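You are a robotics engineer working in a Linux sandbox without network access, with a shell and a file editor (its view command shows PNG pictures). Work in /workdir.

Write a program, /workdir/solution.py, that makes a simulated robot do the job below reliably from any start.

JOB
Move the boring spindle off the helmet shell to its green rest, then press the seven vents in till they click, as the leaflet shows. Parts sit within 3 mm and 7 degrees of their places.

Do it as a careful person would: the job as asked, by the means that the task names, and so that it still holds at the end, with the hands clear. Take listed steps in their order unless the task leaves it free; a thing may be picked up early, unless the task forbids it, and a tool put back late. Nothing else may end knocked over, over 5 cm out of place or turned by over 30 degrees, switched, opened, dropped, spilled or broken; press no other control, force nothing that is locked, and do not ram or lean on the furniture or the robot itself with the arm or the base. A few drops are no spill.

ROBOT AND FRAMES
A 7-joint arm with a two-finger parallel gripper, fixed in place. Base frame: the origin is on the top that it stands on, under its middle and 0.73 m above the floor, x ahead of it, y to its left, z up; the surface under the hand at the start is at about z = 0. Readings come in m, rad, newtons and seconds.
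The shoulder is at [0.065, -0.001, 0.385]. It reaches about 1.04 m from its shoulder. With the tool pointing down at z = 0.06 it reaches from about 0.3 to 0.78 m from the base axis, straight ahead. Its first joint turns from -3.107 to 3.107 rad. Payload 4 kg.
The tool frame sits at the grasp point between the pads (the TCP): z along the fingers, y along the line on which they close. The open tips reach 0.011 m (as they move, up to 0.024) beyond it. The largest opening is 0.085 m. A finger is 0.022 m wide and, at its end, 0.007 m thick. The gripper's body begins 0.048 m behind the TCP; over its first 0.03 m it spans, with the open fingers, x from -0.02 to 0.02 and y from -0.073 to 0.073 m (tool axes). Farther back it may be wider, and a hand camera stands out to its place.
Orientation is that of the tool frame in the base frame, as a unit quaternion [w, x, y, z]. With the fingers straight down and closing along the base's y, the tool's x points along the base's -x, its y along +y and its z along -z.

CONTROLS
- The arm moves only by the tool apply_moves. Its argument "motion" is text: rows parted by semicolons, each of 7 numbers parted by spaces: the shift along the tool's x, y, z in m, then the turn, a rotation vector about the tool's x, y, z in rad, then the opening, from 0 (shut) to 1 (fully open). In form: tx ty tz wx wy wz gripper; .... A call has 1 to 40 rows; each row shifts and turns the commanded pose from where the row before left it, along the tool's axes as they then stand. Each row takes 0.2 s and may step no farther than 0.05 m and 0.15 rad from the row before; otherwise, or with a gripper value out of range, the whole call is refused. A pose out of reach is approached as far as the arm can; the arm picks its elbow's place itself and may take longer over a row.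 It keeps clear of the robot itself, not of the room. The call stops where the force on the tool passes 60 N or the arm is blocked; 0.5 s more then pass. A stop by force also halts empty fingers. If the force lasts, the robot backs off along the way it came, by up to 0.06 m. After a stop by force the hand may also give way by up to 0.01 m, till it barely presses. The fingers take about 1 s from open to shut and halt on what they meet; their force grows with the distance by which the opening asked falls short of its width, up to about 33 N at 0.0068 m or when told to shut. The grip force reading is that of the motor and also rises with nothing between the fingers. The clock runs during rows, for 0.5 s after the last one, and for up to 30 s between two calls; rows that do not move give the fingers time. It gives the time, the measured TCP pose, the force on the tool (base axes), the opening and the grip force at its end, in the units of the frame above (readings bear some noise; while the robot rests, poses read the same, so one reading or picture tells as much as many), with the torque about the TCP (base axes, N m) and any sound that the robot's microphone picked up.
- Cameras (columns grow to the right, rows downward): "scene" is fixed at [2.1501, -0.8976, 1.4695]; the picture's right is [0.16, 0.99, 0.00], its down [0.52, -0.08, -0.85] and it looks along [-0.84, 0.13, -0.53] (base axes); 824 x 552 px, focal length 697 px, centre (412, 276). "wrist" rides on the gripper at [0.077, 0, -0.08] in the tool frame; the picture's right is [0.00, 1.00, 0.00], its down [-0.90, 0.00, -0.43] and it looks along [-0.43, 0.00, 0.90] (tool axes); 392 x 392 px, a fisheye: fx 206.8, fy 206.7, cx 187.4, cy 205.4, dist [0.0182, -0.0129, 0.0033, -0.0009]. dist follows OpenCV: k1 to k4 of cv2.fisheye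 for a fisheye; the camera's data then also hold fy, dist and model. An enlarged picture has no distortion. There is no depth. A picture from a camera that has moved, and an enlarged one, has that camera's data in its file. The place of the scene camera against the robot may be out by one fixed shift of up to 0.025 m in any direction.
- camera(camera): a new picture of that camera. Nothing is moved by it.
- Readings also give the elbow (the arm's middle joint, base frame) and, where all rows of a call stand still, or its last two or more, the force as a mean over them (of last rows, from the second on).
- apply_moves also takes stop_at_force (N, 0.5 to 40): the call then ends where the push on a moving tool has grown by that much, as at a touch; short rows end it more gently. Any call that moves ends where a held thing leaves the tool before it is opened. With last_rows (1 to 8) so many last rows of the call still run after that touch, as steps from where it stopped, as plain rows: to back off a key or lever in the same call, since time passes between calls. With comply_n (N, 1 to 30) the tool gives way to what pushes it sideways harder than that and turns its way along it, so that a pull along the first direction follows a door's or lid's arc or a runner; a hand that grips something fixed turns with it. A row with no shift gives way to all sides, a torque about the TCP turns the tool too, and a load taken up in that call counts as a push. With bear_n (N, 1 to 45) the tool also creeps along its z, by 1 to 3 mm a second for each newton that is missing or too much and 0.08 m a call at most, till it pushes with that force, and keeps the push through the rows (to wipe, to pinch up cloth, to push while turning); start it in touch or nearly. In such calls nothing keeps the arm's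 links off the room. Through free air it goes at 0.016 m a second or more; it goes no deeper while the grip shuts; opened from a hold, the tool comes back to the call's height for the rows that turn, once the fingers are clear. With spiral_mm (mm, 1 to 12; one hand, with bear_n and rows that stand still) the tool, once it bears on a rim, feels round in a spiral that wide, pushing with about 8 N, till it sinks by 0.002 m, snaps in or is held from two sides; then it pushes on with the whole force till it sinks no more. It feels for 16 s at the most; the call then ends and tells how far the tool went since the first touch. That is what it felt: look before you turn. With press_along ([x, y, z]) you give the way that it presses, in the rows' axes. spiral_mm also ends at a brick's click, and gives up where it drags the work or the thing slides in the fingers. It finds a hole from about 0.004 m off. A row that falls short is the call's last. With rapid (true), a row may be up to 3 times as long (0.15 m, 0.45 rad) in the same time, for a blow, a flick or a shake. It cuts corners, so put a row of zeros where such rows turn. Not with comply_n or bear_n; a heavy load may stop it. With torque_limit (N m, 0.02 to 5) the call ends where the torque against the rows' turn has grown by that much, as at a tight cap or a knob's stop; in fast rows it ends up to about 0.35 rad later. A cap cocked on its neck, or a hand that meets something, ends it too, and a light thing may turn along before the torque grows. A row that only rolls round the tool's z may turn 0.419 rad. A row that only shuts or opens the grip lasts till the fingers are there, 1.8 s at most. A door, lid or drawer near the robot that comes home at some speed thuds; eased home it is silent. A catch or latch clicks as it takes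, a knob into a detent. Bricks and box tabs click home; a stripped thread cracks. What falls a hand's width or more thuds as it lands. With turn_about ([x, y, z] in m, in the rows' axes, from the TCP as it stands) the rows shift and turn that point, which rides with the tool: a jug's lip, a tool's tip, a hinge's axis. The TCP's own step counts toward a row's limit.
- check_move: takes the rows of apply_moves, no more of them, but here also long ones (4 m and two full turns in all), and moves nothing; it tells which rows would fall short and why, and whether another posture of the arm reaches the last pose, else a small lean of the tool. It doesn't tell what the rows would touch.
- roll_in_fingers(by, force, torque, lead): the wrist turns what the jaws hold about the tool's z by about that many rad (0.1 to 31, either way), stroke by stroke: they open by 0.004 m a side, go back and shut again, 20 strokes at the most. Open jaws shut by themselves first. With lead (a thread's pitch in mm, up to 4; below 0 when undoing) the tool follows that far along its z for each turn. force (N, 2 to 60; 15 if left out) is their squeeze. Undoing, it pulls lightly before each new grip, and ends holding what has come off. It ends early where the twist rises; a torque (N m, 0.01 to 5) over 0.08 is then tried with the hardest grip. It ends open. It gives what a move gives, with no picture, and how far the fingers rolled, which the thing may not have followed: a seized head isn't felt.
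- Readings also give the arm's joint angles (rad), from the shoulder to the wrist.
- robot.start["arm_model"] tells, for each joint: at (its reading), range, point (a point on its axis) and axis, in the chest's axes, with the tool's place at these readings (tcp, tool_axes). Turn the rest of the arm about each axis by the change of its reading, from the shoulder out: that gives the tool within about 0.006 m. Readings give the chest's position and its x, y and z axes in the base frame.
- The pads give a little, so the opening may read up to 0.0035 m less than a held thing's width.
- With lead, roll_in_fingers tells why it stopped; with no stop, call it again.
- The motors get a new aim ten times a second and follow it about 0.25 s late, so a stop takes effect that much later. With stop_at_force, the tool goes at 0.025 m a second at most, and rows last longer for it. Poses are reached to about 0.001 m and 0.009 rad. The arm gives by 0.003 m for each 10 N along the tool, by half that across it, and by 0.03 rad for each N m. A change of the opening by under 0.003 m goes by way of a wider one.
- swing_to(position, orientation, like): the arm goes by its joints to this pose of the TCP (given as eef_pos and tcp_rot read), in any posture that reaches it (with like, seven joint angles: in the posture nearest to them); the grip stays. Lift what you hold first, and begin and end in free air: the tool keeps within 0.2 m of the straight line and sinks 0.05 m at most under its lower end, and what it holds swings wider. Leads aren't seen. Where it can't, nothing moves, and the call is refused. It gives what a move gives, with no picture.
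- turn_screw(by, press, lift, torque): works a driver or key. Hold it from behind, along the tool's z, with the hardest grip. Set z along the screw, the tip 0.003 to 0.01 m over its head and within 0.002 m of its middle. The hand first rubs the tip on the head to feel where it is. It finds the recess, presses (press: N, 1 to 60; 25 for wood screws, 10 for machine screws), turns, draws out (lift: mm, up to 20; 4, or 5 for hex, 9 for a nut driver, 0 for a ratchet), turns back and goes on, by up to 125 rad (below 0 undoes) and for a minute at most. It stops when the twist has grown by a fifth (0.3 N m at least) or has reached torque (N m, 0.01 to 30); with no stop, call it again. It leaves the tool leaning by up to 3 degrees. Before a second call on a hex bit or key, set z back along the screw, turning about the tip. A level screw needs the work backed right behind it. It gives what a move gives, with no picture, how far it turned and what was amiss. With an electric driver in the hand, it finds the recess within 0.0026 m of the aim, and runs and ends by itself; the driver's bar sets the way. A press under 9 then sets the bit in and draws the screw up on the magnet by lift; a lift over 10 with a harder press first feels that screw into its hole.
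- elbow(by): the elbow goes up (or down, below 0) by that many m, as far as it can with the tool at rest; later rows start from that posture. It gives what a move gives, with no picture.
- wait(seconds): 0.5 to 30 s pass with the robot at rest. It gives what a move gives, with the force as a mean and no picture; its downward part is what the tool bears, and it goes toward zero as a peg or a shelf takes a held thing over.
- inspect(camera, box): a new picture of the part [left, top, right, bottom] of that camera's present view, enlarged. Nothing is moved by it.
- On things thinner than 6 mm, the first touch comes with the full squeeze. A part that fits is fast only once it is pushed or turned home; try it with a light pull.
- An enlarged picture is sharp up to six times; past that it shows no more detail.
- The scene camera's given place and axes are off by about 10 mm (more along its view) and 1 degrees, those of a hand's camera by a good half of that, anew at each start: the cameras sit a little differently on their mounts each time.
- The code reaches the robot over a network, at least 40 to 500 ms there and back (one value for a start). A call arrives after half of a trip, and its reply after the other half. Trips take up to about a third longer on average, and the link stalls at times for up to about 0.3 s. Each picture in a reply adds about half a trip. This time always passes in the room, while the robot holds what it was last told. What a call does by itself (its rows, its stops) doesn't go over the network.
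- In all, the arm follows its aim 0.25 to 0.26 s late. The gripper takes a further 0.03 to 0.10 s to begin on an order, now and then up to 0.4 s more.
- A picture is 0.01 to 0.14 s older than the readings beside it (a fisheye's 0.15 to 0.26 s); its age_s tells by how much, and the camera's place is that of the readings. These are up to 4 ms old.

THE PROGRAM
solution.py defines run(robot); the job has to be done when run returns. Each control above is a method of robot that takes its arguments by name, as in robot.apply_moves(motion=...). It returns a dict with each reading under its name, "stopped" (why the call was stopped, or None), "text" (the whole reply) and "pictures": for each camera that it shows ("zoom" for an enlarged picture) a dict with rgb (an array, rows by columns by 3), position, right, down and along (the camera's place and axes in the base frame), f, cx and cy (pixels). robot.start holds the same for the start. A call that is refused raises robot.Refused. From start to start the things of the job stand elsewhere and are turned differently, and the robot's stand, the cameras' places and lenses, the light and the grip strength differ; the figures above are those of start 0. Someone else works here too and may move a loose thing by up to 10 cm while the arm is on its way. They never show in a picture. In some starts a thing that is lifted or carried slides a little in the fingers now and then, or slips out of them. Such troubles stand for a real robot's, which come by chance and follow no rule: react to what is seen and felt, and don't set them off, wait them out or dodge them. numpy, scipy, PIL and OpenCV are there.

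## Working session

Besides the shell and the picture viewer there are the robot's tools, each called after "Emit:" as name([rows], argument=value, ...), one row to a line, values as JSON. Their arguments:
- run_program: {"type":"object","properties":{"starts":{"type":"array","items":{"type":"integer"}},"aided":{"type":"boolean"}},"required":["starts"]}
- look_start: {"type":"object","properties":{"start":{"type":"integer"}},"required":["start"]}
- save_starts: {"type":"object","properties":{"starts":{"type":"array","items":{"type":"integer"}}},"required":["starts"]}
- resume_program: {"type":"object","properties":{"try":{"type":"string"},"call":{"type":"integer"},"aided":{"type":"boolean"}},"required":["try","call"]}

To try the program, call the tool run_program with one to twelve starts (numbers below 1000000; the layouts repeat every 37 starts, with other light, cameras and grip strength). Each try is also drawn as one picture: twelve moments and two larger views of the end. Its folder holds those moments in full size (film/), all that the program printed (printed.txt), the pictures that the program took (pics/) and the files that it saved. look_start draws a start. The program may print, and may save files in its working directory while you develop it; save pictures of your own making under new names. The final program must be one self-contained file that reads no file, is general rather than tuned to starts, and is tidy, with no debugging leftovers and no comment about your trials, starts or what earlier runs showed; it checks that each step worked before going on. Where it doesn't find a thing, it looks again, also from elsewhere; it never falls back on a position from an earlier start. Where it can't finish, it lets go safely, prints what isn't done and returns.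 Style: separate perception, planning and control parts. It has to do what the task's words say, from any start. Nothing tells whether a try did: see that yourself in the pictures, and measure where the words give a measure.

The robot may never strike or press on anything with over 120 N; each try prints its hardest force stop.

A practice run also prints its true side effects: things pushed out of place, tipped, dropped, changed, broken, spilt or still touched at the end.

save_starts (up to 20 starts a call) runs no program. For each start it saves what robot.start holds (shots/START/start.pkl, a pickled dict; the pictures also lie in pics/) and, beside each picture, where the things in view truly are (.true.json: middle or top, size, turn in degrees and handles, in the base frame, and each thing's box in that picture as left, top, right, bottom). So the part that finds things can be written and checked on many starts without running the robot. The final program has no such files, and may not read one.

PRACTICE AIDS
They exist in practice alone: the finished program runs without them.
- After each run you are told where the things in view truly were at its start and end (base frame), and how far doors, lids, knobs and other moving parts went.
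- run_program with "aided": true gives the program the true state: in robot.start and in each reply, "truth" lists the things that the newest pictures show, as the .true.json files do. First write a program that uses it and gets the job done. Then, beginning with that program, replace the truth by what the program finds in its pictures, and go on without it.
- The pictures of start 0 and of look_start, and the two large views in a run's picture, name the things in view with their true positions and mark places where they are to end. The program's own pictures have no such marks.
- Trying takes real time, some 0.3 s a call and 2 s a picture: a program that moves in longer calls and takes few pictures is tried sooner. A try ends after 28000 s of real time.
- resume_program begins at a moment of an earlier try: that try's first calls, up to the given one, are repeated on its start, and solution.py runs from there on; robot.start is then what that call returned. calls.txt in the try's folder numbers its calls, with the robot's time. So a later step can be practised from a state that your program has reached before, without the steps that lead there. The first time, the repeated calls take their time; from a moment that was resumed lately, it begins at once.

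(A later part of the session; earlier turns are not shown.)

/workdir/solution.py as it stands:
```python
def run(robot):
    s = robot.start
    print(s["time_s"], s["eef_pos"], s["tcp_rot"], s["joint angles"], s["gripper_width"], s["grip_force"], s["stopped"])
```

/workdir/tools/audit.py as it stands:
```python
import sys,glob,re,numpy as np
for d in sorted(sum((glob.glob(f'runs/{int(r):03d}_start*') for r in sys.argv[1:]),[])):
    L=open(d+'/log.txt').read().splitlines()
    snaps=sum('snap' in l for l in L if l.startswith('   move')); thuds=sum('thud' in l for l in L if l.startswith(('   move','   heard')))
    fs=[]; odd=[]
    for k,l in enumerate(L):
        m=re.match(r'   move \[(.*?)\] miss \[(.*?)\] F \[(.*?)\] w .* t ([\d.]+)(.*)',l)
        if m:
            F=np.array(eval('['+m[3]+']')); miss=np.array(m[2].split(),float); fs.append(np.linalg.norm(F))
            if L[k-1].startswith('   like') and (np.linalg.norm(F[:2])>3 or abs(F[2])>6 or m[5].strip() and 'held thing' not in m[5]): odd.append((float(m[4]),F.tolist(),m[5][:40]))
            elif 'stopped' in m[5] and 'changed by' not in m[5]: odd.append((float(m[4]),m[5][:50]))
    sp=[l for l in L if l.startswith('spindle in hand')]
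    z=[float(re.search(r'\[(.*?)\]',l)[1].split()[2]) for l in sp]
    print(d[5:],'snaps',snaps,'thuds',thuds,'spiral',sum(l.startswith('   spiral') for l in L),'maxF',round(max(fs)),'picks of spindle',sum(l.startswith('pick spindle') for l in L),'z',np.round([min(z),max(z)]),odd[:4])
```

```bash
cd /workdir && cp final_029.py solution.py && md5sum solution.py && wc -l solution.py && ls
```

```text
8c3595096e8df2be75f2f3b2ee003ad1  solution.py
2317 solution.py
exp
final_022.py
final_029.py
pics
runs
shots
solution.py
src
src_bak_015
src_bak_017
src_bak_018
src_bak_020
src_bak_021
src_bak_024
src_bak_029
start0
tools
view
```

Emit:
run_program(starts=[108,109,110,111,112,113,114,115,116,117,118,119])

```text
start 108: the program ran to its end; ended at 604 s after 276 calls; force stops 0; side effects: none; picture: runs/036_start108/film.png
truly, at the start (base frame, m): boring spindle middle [0.488, -0.026, 0.242], turned -45.0 degrees; red vent middle [0.26, -0.067, 0.011], turned -76.0 degrees; blue vent middle [0.703, -0.303, 0.021], turned 52.0 degrees; yellow vent middle [0.245, 0.104, 0.021], turned -53.0 degrees; yellow vent middle [0.498, -0.318, 0.011], turned 102.0 degrees; blue vent middle [0.216, -0.047, 0.011], turned -110.0 degrees; red vent middle [0.585, -0.317, 0.021], turned 160.0 degrees; white vent middle [0.266, 0.153, 0.021], turned 171.0 degrees; helmet shell jig middle [0.513, -0.049, 0.095], turned -45.0 degrees
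truly, at the end (base frame, m): boring spindle middle [0.685, -0.1, 0.206], turned -45.0 degrees; red vent middle [0.549, -0.041, 0.168], turned 112.0 degrees; blue vent middle [0.452, -0.061, 0.169], turned -48.0 degrees; yellow vent middle [0.426, -0.009, 0.168], turned -12.0 degrees; yellow vent middle [0.472, 0.034, 0.168], turned -112.0 degrees; blue vent middle [0.526, 0.013, 0.168], turned -174.0 degrees; red vent middle [0.502, -0.081, 0.168], turned 170.0 degrees; white vent middle [0.488, -0.026, 0.183], turned 180.0 degrees; helmet shell jig middle [0.513, -0.049, 0.095], turned -45.0 degrees; shell vent kit board middle [0.497, -0.04, 0.011], turned -45.0 degrees
Done: the spindle is on its rest and the seven vents have clicked in.

start 109: the program ran to its end; ended at 1516 s after 590 calls; force stops 0; side effects: none; picture: runs/036_start109/film.png
truly, at the start (base frame, m): boring spindle middle [0.488, -0.026, 0.242], turned -45.0 degrees; red vent middle [0.293, 0.166, 0.021], turned 169.0 degrees; blue vent middle [0.683, -0.303, 0.021], turned -131.0 degrees; yellow vent middle [0.402, 0.161, 0.021], turned 83.0 degrees; yellow vent middle [0.468, -0.269, 0.011], turned -155.0 degrees; blue vent middle [0.205, 0.092, 0.021], turned 153.0 degrees; red vent middle [0.647, -0.347, 0.021], turned 137.0 degrees; white vent middle [0.253, 0.106, 0.022], turned -133.0 degrees
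truly, at the end (base frame, m): boring spindle middle [0.684, -0.1, 0.206], turned -46.0 degrees; red vent middle [0.294, 0.166, 0.021], turned 169.0 degrees; blue vent middle [0.683, -0.303, 0.021], turned -131.0 degrees; yellow vent middle [0.49, 0.206, 0.018], turned 29.0 degrees; yellow vent middle [0.426, -0.009, 0.168], turned 10.0 degrees; blue vent middle [0.205, 0.092, 0.021], turned 153.0 degrees; red vent middle [0.647, -0.347, 0.021], turned 137.0 degrees; white vent middle [0.488, -0.026, 0.183], turned 21.0 degrees; shell vent leaflet middle [0.449, 0.392, 0.133], turned -45.0 degrees; helmet shell jig middle [0.513, -0.049, 0.095], turned -45.0 degrees; shell vent kit board middle [0.497, -0.04, 0.011], turned -45.0 degrees
Stopped, as the yellow vent lies where it cannot be gripped. Not done: yellow vent, blue vent, blue vent, red vent, red vent.

start 110: the program ran to its end; ended at 657 s after 325 calls; force stops 0; side effects: none; picture: runs/036_start110/film.png
truly, at the start (base frame, m): boring spindle middle [0.417, 0.045, 0.242], turned -45.0 degrees; red vent middle [0.342, -0.11, 0.021], turned 21.0 degrees; blue vent middle [0.643, 0.131, 0.011], turned -155.0 degrees; yellow vent middle [0.531, 0.187, 0.011], turned 117.0 degrees; yellow vent middle [0.373, -0.175, 0.011], turned -19.0 degrees; blue vent middle [0.221, 0.305, 0.021], turned -48.0 degrees; red vent middle [0.699, -0.209, 0.021], turned -152.0 degrees; white vent middle [0.358, 0.264, 0.022], turned 87.0 degrees; shell vent leaflet middle [0.379, 0.467, 0.133], turned -45.0 degrees
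truly, at the end (base frame, m): boring spindle middle [0.614, -0.029, 0.206], turned -45.0 degrees; red vent middle [0.478, 0.029, 0.168], turned -26.0 degrees; blue vent middle [0.455, 0.084, 0.168], turned 95.0 degrees; yellow vent middle [0.401, 0.105, 0.168], turned 151.0 degrees; yellow vent middle [0.355, 0.062, 0.168], turned 81.0 degrees; blue vent middle [0.381, 0.01, 0.169], turned -158.0 degrees; red vent middle [0.432, -0.01, 0.168], turned 178.0 degrees; white vent middle [0.417, 0.045, 0.183], turned 58.0 degrees; helmet shell jig middle [0.442, 0.022, 0.095], turned -45.0 degrees; shell vent kit board middle [0.426, 0.03, 0.011], turned -45.0 degrees
Done: the spindle is on its rest and the seven vents have clicked in.

start 111: the program ran to its end; ended at 836 s after 371 calls; force stops 0; side effects: none; picture: runs/036_start111/film.png
truly, at the start (base frame, m): boring spindle middle [0.264, 0.327, 0.242], turned 0.0 degrees; red vent middle [0.139, 0.166, 0.021], turned 98.0 degrees; blue vent middle [0.494, 0.124, 0.011], turned -45.0 degrees; yellow vent middle [-0.024, 0.314, 0.021], turned 48.0 degrees; yellow vent middle [0.609, 0.358, 0.021], turned -16.0 degrees; blue vent middle [0.214, 0.496, 0.011], turned -14.0 degrees; red vent middle [0.585, 0.26, 0.022], turned -93.0 degrees; white vent middle [-0.051, 0.243, 0.021], turned -94.0 degrees
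truly, at the end (base frame, m): boring spindle middle [0.455, 0.413, 0.206], turned 0.0 degrees; red vent middle [0.317, 0.359, 0.169], turned -75.0 degrees; blue vent middle [0.262, 0.276, 0.169], turned -86.0 degrees; yellow vent middle [0.207, 0.295, 0.168], turned 53.0 degrees; yellow vent middle [0.209, 0.358, 0.168], turned 11.0 degrees; blue vent middle [0.263, 0.381, 0.169], turned -88.0 degrees; red vent middle [0.312, 0.298, 0.168], turned 0.0 degrees; white vent middle [0.263, 0.327, 0.183], turned -85.0 degrees; helmet shell jig middle [0.298, 0.328, 0.095], turned 0.0 degrees; shell vent kit board middle [0.28, 0.323, 0.011], turned 0.0 degrees
Done: the spindle is on its rest and the seven vents have clicked in.

start 112: the program ran to its end; ended at 677 s after 305 calls; force stops 0; side effects: none; picture: runs/036_start112/film.png
truly, at the start (base frame, m): boring spindle middle [0.488, -0.026, 0.242], turned -45.0 degrees; red vent middle [0.363, -0.175, 0.011], turned -39.0 degrees; blue vent middle [0.794, -0.272, 0.021], turned -15.0 degrees; yellow vent middle [0.211, 0.143, 0.021], turned -61.0 degrees; yellow vent middle [0.442, -0.263, 0.012], turned -69.0 degrees; blue vent middle [0.258, 0.124, 0.021], turned 90.0 degrees; red vent middle [0.751, -0.245, 0.021], turned 26.0 degrees; white vent middle [0.2, 0.045, 0.021], turned -168.0 degrees; helmet shell jig middle [0.513, -0.049, 0.095], turned -45.0 degrees
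truly, at the end (base frame, m): boring spindle middle [0.685, -0.1, 0.206], turned -45.0 degrees; red vent middle [0.549, -0.042, 0.169], turned -95.0 degrees; blue vent middle [0.526, 0.013, 0.168], turned -46.0 degrees; yellow vent middle [0.426, -0.009, 0.168], turned -56.0 degrees; yellow vent middle [0.472, 0.034, 0.168], turned 124.0 degrees; blue vent middle [0.452, -0.061, 0.169], turned 157.0 degrees; red vent middle [0.502, -0.081, 0.168], turned -20.0 degrees; white vent middle [0.488, -0.026, 0.183], turned -124.0 degrees; helmet shell jig middle [0.513, -0.049, 0.095], turned -45.0 degrees; shell vent kit board middle [0.497, -0.04, 0.011], turned -45.0 degrees
Done: the spindle is on its rest and the seven vents have clicked in.

start 113: the program ran to its end; ended at 528 s after 274 calls; force stops 0; side effects: none; picture: runs/036_start113/film.png
truly, at the start (base frame, m): boring spindle middle [0.364, 0.327, 0.242], turned 0.0 degrees; red vent middle [0.183, 0.146, 0.011], turned -15.0 degrees; blue vent middle [0.734, 0.216, 0.021], turned 133.0 degrees; yellow vent middle [0.068, 0.395, 0.021], turned 80.0 degrees; yellow vent middle [0.465, 0.145, 0.011], turned 169.0 degrees; blue vent middle [0.085, 0.311, 0.022], turned -93.0 degrees; red vent middle [0.721, 0.292, 0.021], turned -128.0 degrees; white vent middle [0.307, 0.142, 0.011], turned 120.0 degrees; helmet shell jig middle [0.398, 0.328, 0.095], turned 0.0 degrees
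truly, at the end (base frame, m): boring spindle middle [0.555, 0.413, 0.206], turned 0.0 degrees; red vent middle [0.418, 0.359, 0.168], turned 142.0 degrees; blue vent middle [0.363, 0.277, 0.168], turned -13.0 degrees; yellow vent middle [0.307, 0.295, 0.168], turned 117.0 degrees; yellow vent middle [0.309, 0.358, 0.168], turned -108.0 degrees; blue vent middle [0.363, 0.381, 0.168], turned 123.0 degrees; red vent middle [0.412, 0.298, 0.169], turned -157.0 degrees; white vent middle [0.364, 0.327, 0.183], turned 55.0 degrees; helmet shell jig middle [0.398, 0.328, 0.095], turned 0.0 degrees; shell vent kit board middle [0.38, 0.323, 0.011], turned 0.0 degrees
Done: the spindle is on its rest and the seven vents have clicked in.

start 114: the program ran to its end; ended at 696 s after 366 calls; force stops 0; side effects: none; picture: runs/036_start114/film.png
truly, at the start (base frame, m): boring spindle middle [0.264, 0.327, 0.242], turned 0.0 degrees; red vent middle [0.237, 0.126, 0.012], turned 166.0 degrees; blue vent middle [0.451, 0.092, 0.011], turned 23.0 degrees; yellow vent middle [0.24, 0.526, 0.011], turned 172.0 degrees; yellow vent middle [0.537, 0.46, 0.021], turned 92.0 degrees; blue vent middle [0.071, 0.322, 0.021], turned 107.0 degrees; red vent middle [0.559, 0.117, 0.011], turned -18.0 degrees; white vent middle [-0.024, 0.467, 0.021], turned 59.0 degrees
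truly, at the end (base frame, m): boring spindle middle [0.455, 0.413, 0.206], turned 0.0 degrees; red vent middle [0.312, 0.298, 0.169], turned 36.0 degrees; blue vent middle [0.263, 0.381, 0.168], turned -102.0 degrees; yellow vent middle [0.207, 0.295, 0.168], turned -170.0 degrees; yellow vent middle [0.209, 0.358, 0.168], turned 105.0 degrees; blue vent middle [0.263, 0.276, 0.169], turned -3.0 degrees; red vent middle [0.318, 0.359, 0.168], turned 87.0 degrees; white vent middle [0.264, 0.327, 0.183], turned -49.0 degrees; helmet shell jig middle [0.298, 0.328, 0.095], turned 0.0 degrees; shell vent kit board middle [0.28, 0.323, 0.011], turned 0.0 degrees
Done: the spindle is on its rest and the seven vents have clicked in.

start 115: the program ran to its end; ended at 631 s after 313 calls; force stops 0; side effects: none; picture: runs/036_start115/film.png
truly, at the start (base frame, m): boring spindle middle [0.364, 0.327, 0.242], turned 0.0 degrees; red vent middle [0.167, 0.292, 0.022], turned 127.0 degrees; blue vent middle [0.696, 0.243, 0.021], turned -146.0 degrees; yellow vent middle [0.093, 0.335, 0.021], turned 16.0 degrees; yellow vent middle [0.686, 0.099, 0.011], turned 3.0 degrees; blue vent middle [0.178, 0.169, 0.021], turned 106.0 degrees; red vent middle [0.714, 0.329, 0.021], turned -146.0 degrees; white vent middle [0.164, 0.121, 0.011], turned 48.0 degrees
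truly, at the end (base frame, m): boring spindle middle [0.555, 0.413, 0.206], turned 0.0 degrees; red vent middle [0.418, 0.358, 0.168], turned 99.0 degrees; blue vent middle [0.363, 0.276, 0.169], turned 94.0 degrees; yellow vent middle [0.307, 0.295, 0.168], turned 60.0 degrees; yellow vent middle [0.309, 0.358, 0.168], turned -131.0 degrees; blue vent middle [0.363, 0.381, 0.168], turned -95.0 degrees; red vent middle [0.413, 0.298, 0.169], turned 153.0 degrees; white vent middle [0.364, 0.327, 0.183], turned -1.0 degrees; helmet shell jig middle [0.398, 0.328, 0.095], turned 0.0 degrees; shell vent kit board middle [0.38, 0.323, 0.011], turned 0.0 degrees
Done: the spindle is on its rest and the seven vents have clicked in.

start 116: the program ran to its end; ended at 648 s after 311 calls; force stops 0; side effects: none; picture: runs/036_start116/film.png
truly, at the start (base frame, m): boring spindle middle [0.453, 0.01, 0.242], turned -45.0 degrees; red vent middle [0.275, -0.037, 0.021], turned -52.0 degrees; blue vent middle [0.556, -0.359, 0.011], turned 158.0 degrees; yellow vent middle [0.583, 0.158, 0.012], turned 143.0 degrees; yellow vent middle [0.622, -0.293, 0.021], turned -74.0 degrees; blue vent middle [0.153, 0.162, 0.021], turned -32.0 degrees; red vent middle [0.362, -0.124, 0.021], turned -160.0 degrees; white vent middle [0.184, 0.082, 0.022], turned -156.0 degrees; helmet shell jig middle [0.478, -0.014, 0.095], turned -45.0 degrees
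truly, at the end (base frame, m): boring spindle middle [0.649, -0.065, 0.206], turned -45.0 degrees; red vent middle [0.513, -0.006, 0.168], turned 125.0 degrees; blue vent middle [0.416, -0.025, 0.169], turned 123.0 degrees; yellow vent middle [0.436, 0.07, 0.169], turned 180.0 degrees; yellow vent middle [0.39, 0.027, 0.168], turned -173.0 degrees; blue vent middle [0.49, 0.048, 0.168], turned -145.0 degrees; red vent middle [0.467, -0.046, 0.169], turned 159.0 degrees; white vent middle [0.453, 0.01, 0.183], turned 112.0 degrees; helmet shell jig middle [0.478, -0.014, 0.095], turned -45.0 degrees; shell vent kit board middle [0.462, -0.005, 0.011], turned -45.0 degrees
Done: the spindle is on its rest and the seven vents have clicked in.

start 117: the program ran to its end; ended at 683 s after 323 calls; force stops 0; side effects: none; picture: runs/036_start117/film.png
truly, at the start (base frame, m): boring spindle middle [0.453, 0.01, 0.242], turned -45.0 degrees; red vent middle [0.299, 0.248, 0.022], turned -140.0 degrees; blue vent middle [0.532, -0.402, 0.011], turned 9.0 degrees; yellow vent middle [0.335, 0.313, 0.021], turned -108.0 degrees; yellow vent middle [0.67, 0.03, 0.011], turned 160.0 degrees; blue vent middle [0.164, 0.088, 0.021], turned 129.0 degrees; red vent middle [0.729, -0.228, 0.021], turned -85.0 degrees
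truly, at the end (base frame, m): boring spindle middle [0.649, -0.065, 0.206], turned -45.0 degrees; red vent middle [0.513, -0.006, 0.169], turned -71.0 degrees; blue vent middle [0.49, 0.048, 0.168], turned 84.0 degrees; yellow vent middle [0.39, 0.027, 0.168], turned -59.0 degrees; yellow vent middle [0.436, 0.07, 0.168], turned 159.0 degrees; blue vent middle [0.416, -0.025, 0.169], turned 143.0 degrees; red vent middle [0.467, -0.046, 0.169], turned -116.0 degrees; white vent middle [0.453, 0.01, 0.183], turned 149.0 degrees; helmet shell jig middle [0.478, -0.014, 0.095], turned -45.0 degrees; shell vent kit board middle [0.462, -0.005, 0.011], turned -45.0 degrees
Done: the spindle is on its rest and the seven vents have clicked in.

start 118: the program ran to its end; ended at 587 s after 279 calls; force stops 0; side effects: none; picture: runs/036_start118/film.png
truly, at the start (base frame, m): boring spindle middle [0.364, 0.327, 0.242], turned 0.0 degrees; red vent middle [0.046, 0.405, 0.021], turned 19.0 degrees; blue vent middle [0.688, 0.138, 0.011], turned 76.0 degrees; yellow vent middle [0.044, 0.451, 0.021], turned 71.0 degrees; yellow vent middle [0.697, 0.262, 0.021], turned 11.0 degrees; blue vent middle [0.332, 0.5, 0.011], turned 39.0 degrees; red vent middle [0.615, 0.125, 0.012], turned 160.0 degrees; white vent middle [0.321, 0.142, 0.011], turned 137.0 degrees; helmet shell jig middle [0.398, 0.328, 0.095], turned 0.0 degrees; shell vent kit board middle [0.38, 0.323, 0.011], turned 0.0 degrees
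truly, at the end (base frame, m): boring spindle middle [0.555, 0.413, 0.206], turned 0.0 degrees; red vent middle [0.412, 0.298, 0.169], turned 49.0 degrees; blue vent middle [0.362, 0.276, 0.168], turned -43.0 degrees; yellow vent middle [0.309, 0.358, 0.169], turned 98.0 degrees; yellow vent middle [0.307, 0.295, 0.168], turned -146.0 degrees; blue vent middle [0.363, 0.381, 0.169], turned 12.0 degrees; red vent middle [0.418, 0.358, 0.169], turned -55.0 degrees; white vent middle [0.364, 0.327, 0.183], turned 81.0 degrees; helmet shell jig middle [0.398, 0.328, 0.095], turned 0.0 degrees; shell vent kit board middle [0.38, 0.323, 0.011], turned 0.0 degrees
Done: the spindle is on its rest and the seven vents have clicked in.

start 119: the program ran to its end; ended at 448 s after 250 calls; force stops 0; side effects: none; picture: runs/036_start119/film.png
truly, at the start (base frame, m): boring spindle middle [0.453, 0.01, 0.242], turned -45.0 degrees; red vent middle [0.18, 0.082, 0.021], turned -72.0 degrees; blue vent middle [0.756, -0.18, 0.021], turned 81.0 degrees; yellow vent middle [0.254, 0.241, 0.021], turned -76.0 degrees; yellow vent middle [0.687, -0.3, 0.021], turned 90.0 degrees; blue vent middle [0.406, 0.235, 0.021], turned -58.0 degrees; red vent middle [0.393, -0.218, 0.011], turned 89.0 degrees; white vent middle [0.307, 0.262, 0.021], turned 20.0 degrees; helmet shell jig middle [0.478, -0.014, 0.095], turned -45.0 degrees
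truly, at the end (base frame, m): boring spindle middle [0.649, -0.065, 0.206], turned -45.0 degrees; red vent middle [0.513, -0.006, 0.168], turned -8.0 degrees; blue vent middle [0.49, 0.048, 0.168], turned 123.0 degrees; yellow vent middle [0.436, 0.07, 0.168], turned -113.0 degrees; yellow vent middle [0.39, 0.027, 0.168], turned -119.0 degrees; blue vent middle [0.416, -0.025, 0.169], turned -84.0 degrees; red vent middle [0.467, -0.045, 0.169], turned 119.0 degrees; white vent middle [0.453, 0.01, 0.183], turned -48.0 degrees; helmet shell jig middle [0.478, -0.014, 0.095], turned -45.0 degrees; shell vent kit board middle [0.462, -0.005, 0.011], turned -45.0 degrees
Done: the spindle is on its rest and the seven vents have clicked in.
```

```bash
cd /workdir && cat runs/036_start109/printed.txt | head -50 && python tools/audit.py 036 2>&1 | tail -30; ls runs/036_start109 runs/036_start109/film; ls runs/036_start109/pics | wc -l
```

```text
Stopped, as the yellow vent lies where it cannot be gripped. Not done: yellow vent, blue vent, blue vent, red vent, red vent.
Traceback (most recent call last):
  File "/workdir/tools/audit.py", line 3, in <module>
    L=open(d+'/log.txt').read().splitlines()
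      ~~~~^^^^^^^^^^^^^^
FileNotFoundError: [Errno 2] No such file or directory: 'runs/036_start108/log.txt'
runs/036_start109:
calls.txt
film
film.png
pics
printed.txt
solution.py

runs/036_start109/film:
00_0s.png
01_59s.png
02_98s.png
03_157s.png
04_229s.png
05_319s.png
06_443s.png
07_617s.png
08_820s.png
09_1060s.png
10_1300s.png
11_1516s.png
376
```

View /workdir/runs/036_start109/film.png

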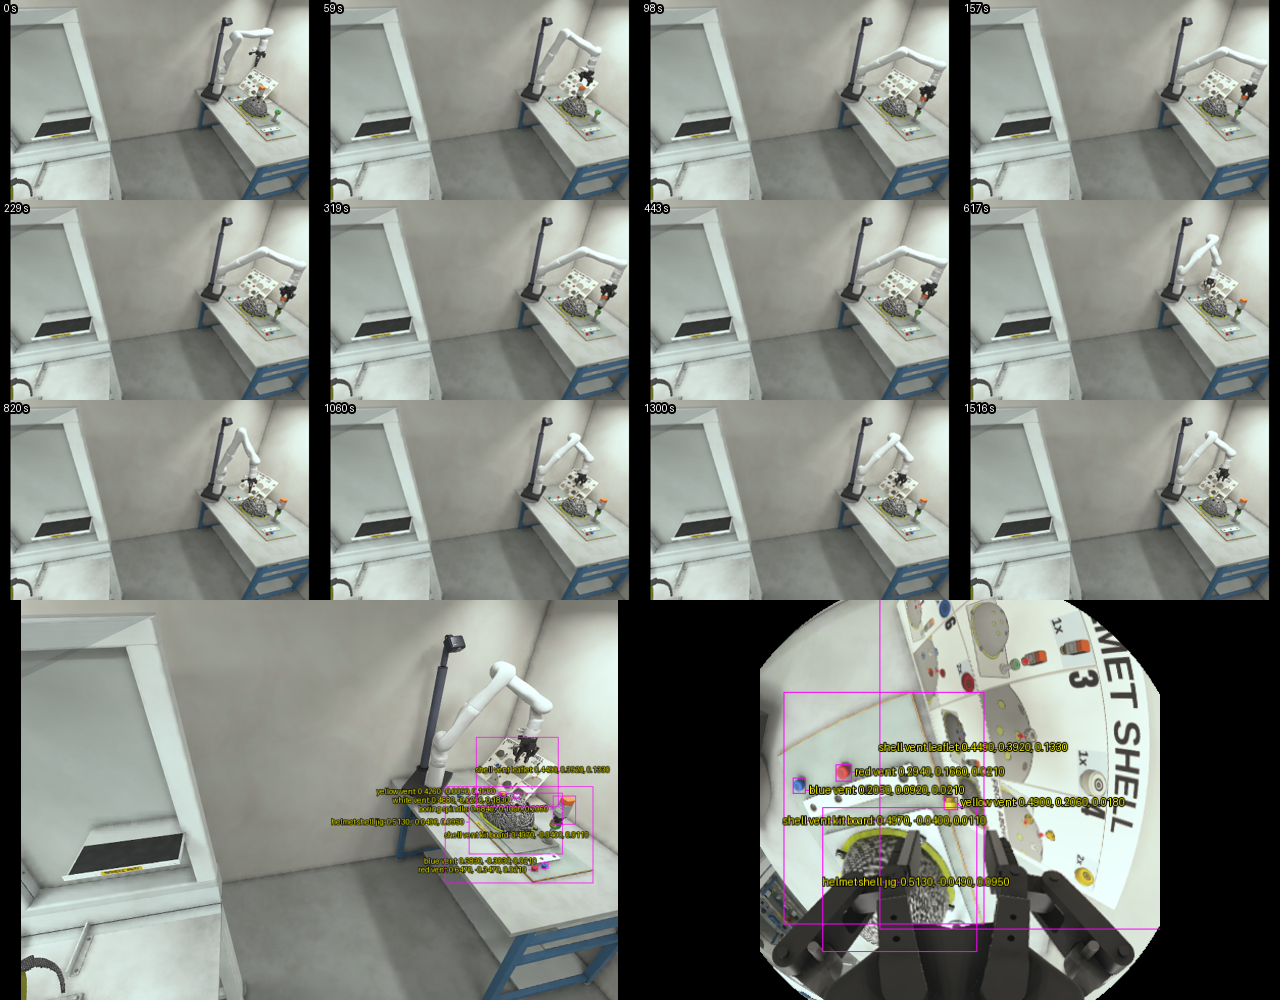

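```bash
cd /workdir && head -5 runs/036_start109/calls.txt | cut -c1-250; wc -l runs/036_start109/calls.txt; cut -c1-110 runs/036_start109/calls.txt | awk 'NR>=30 && NR<=130'
```

```text
1 7.3 s swing_to
2 8.7 s wait
3 9.0 s camera
4 11.2 s swing_to
5 12.5 s wait
590 runs/036_start109/calls.txt
30 71.5 s wait
31 71.9 s inspect
32 77.2 s apply_moves
33 78.5 s wait
34 78.9 s inspect
35 86.9 s swing_to
36 87.3 s check_move
37 88.6 s wait
38 89.0 s inspect
39 91.1 s apply_moves
40 92.5 s wait
41 92.8 s inspect
42 96.2 s apply_moves
43 97.5 s wait
44 97.9 s inspect
45 100.6 s apply_moves
46 102.0 s wait
47 102.4 s inspect
48 104.3 s apply_moves
49 105.7 s wait
50 106.0 s inspect
51 109.2 s apply_moves
52 110.5 s wait
53 110.9 s inspect
54 113.4 s apply_moves
55 114.8 s wait
56 115.1 s inspect
57 116.9 s apply_moves
58 118.3 s wait
59 118.6 s inspect
60 121.9 s apply_moves
61 123.2 s wait
62 123.6 s inspect
63 126.2 s apply_moves
64 127.5 s wait
65 127.9 s inspect
66 129.8 s apply_moves
67 131.1 s wait
68 131.4 s inspect
69 134.9 s apply_moves
70 136.3 s wait
71 136.7 s inspect
72 139.2 s apply_moves
73 140.6 s wait
74 140.9 s inspect
75 142.8 s apply_moves
76 144.2 s wait
77 144.5 s inspect
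78 147.5 s apply_moves
79 148.9 s wait
80 149.2 s inspect
81 151.8 s apply_moves
82 153.2 s wait
83 153.5 s inspect
84 155.4 s apply_moves
85 156.8 s wait
86 157.2 s inspect
87 160.2 s apply_moves
88 161.6 s wait
89 161.9 s inspect
90 164.7 s apply_moves
91 166.0 s wait
92 166.4 s inspect
93 167.3 s inspect
94 169.1 s apply_moves
95 169.5 s check_move
96 170.8 s wait
97 171.2 s inspect
98 173.0 s apply_moves
99 174.3 s wait
100 174.7 s inspect
101 177.8 s apply_moves
102 179.2 s wait
103 179.6 s inspect
104 182.2 s apply_moves
105 183.5 s wait
106 183.9 s inspect
107 185.7 s apply_moves
108 187.0 s wait
109 187.4 s inspect
110 190.8 s apply_moves
111 192.1 s wait
112 192.5 s inspect
113 195.3 s apply_moves
114 196.6 s wait
115 196.9 s inspect
116 198.8 s apply_moves
117 200.1 s wait
118 200.5 s inspect
119 203.9 s apply_moves
120 205.2 s wait
121 205.6 s inspect
122 208.1 s apply_moves
123 209.5 s wait
124 209.8 s inspect
125 211.6 s apply_moves
126 212.9 s wait
127 213.2 s inspect
128 216.3 s apply_moves
129 217.7 s wait
130 218.0 s inspect
```

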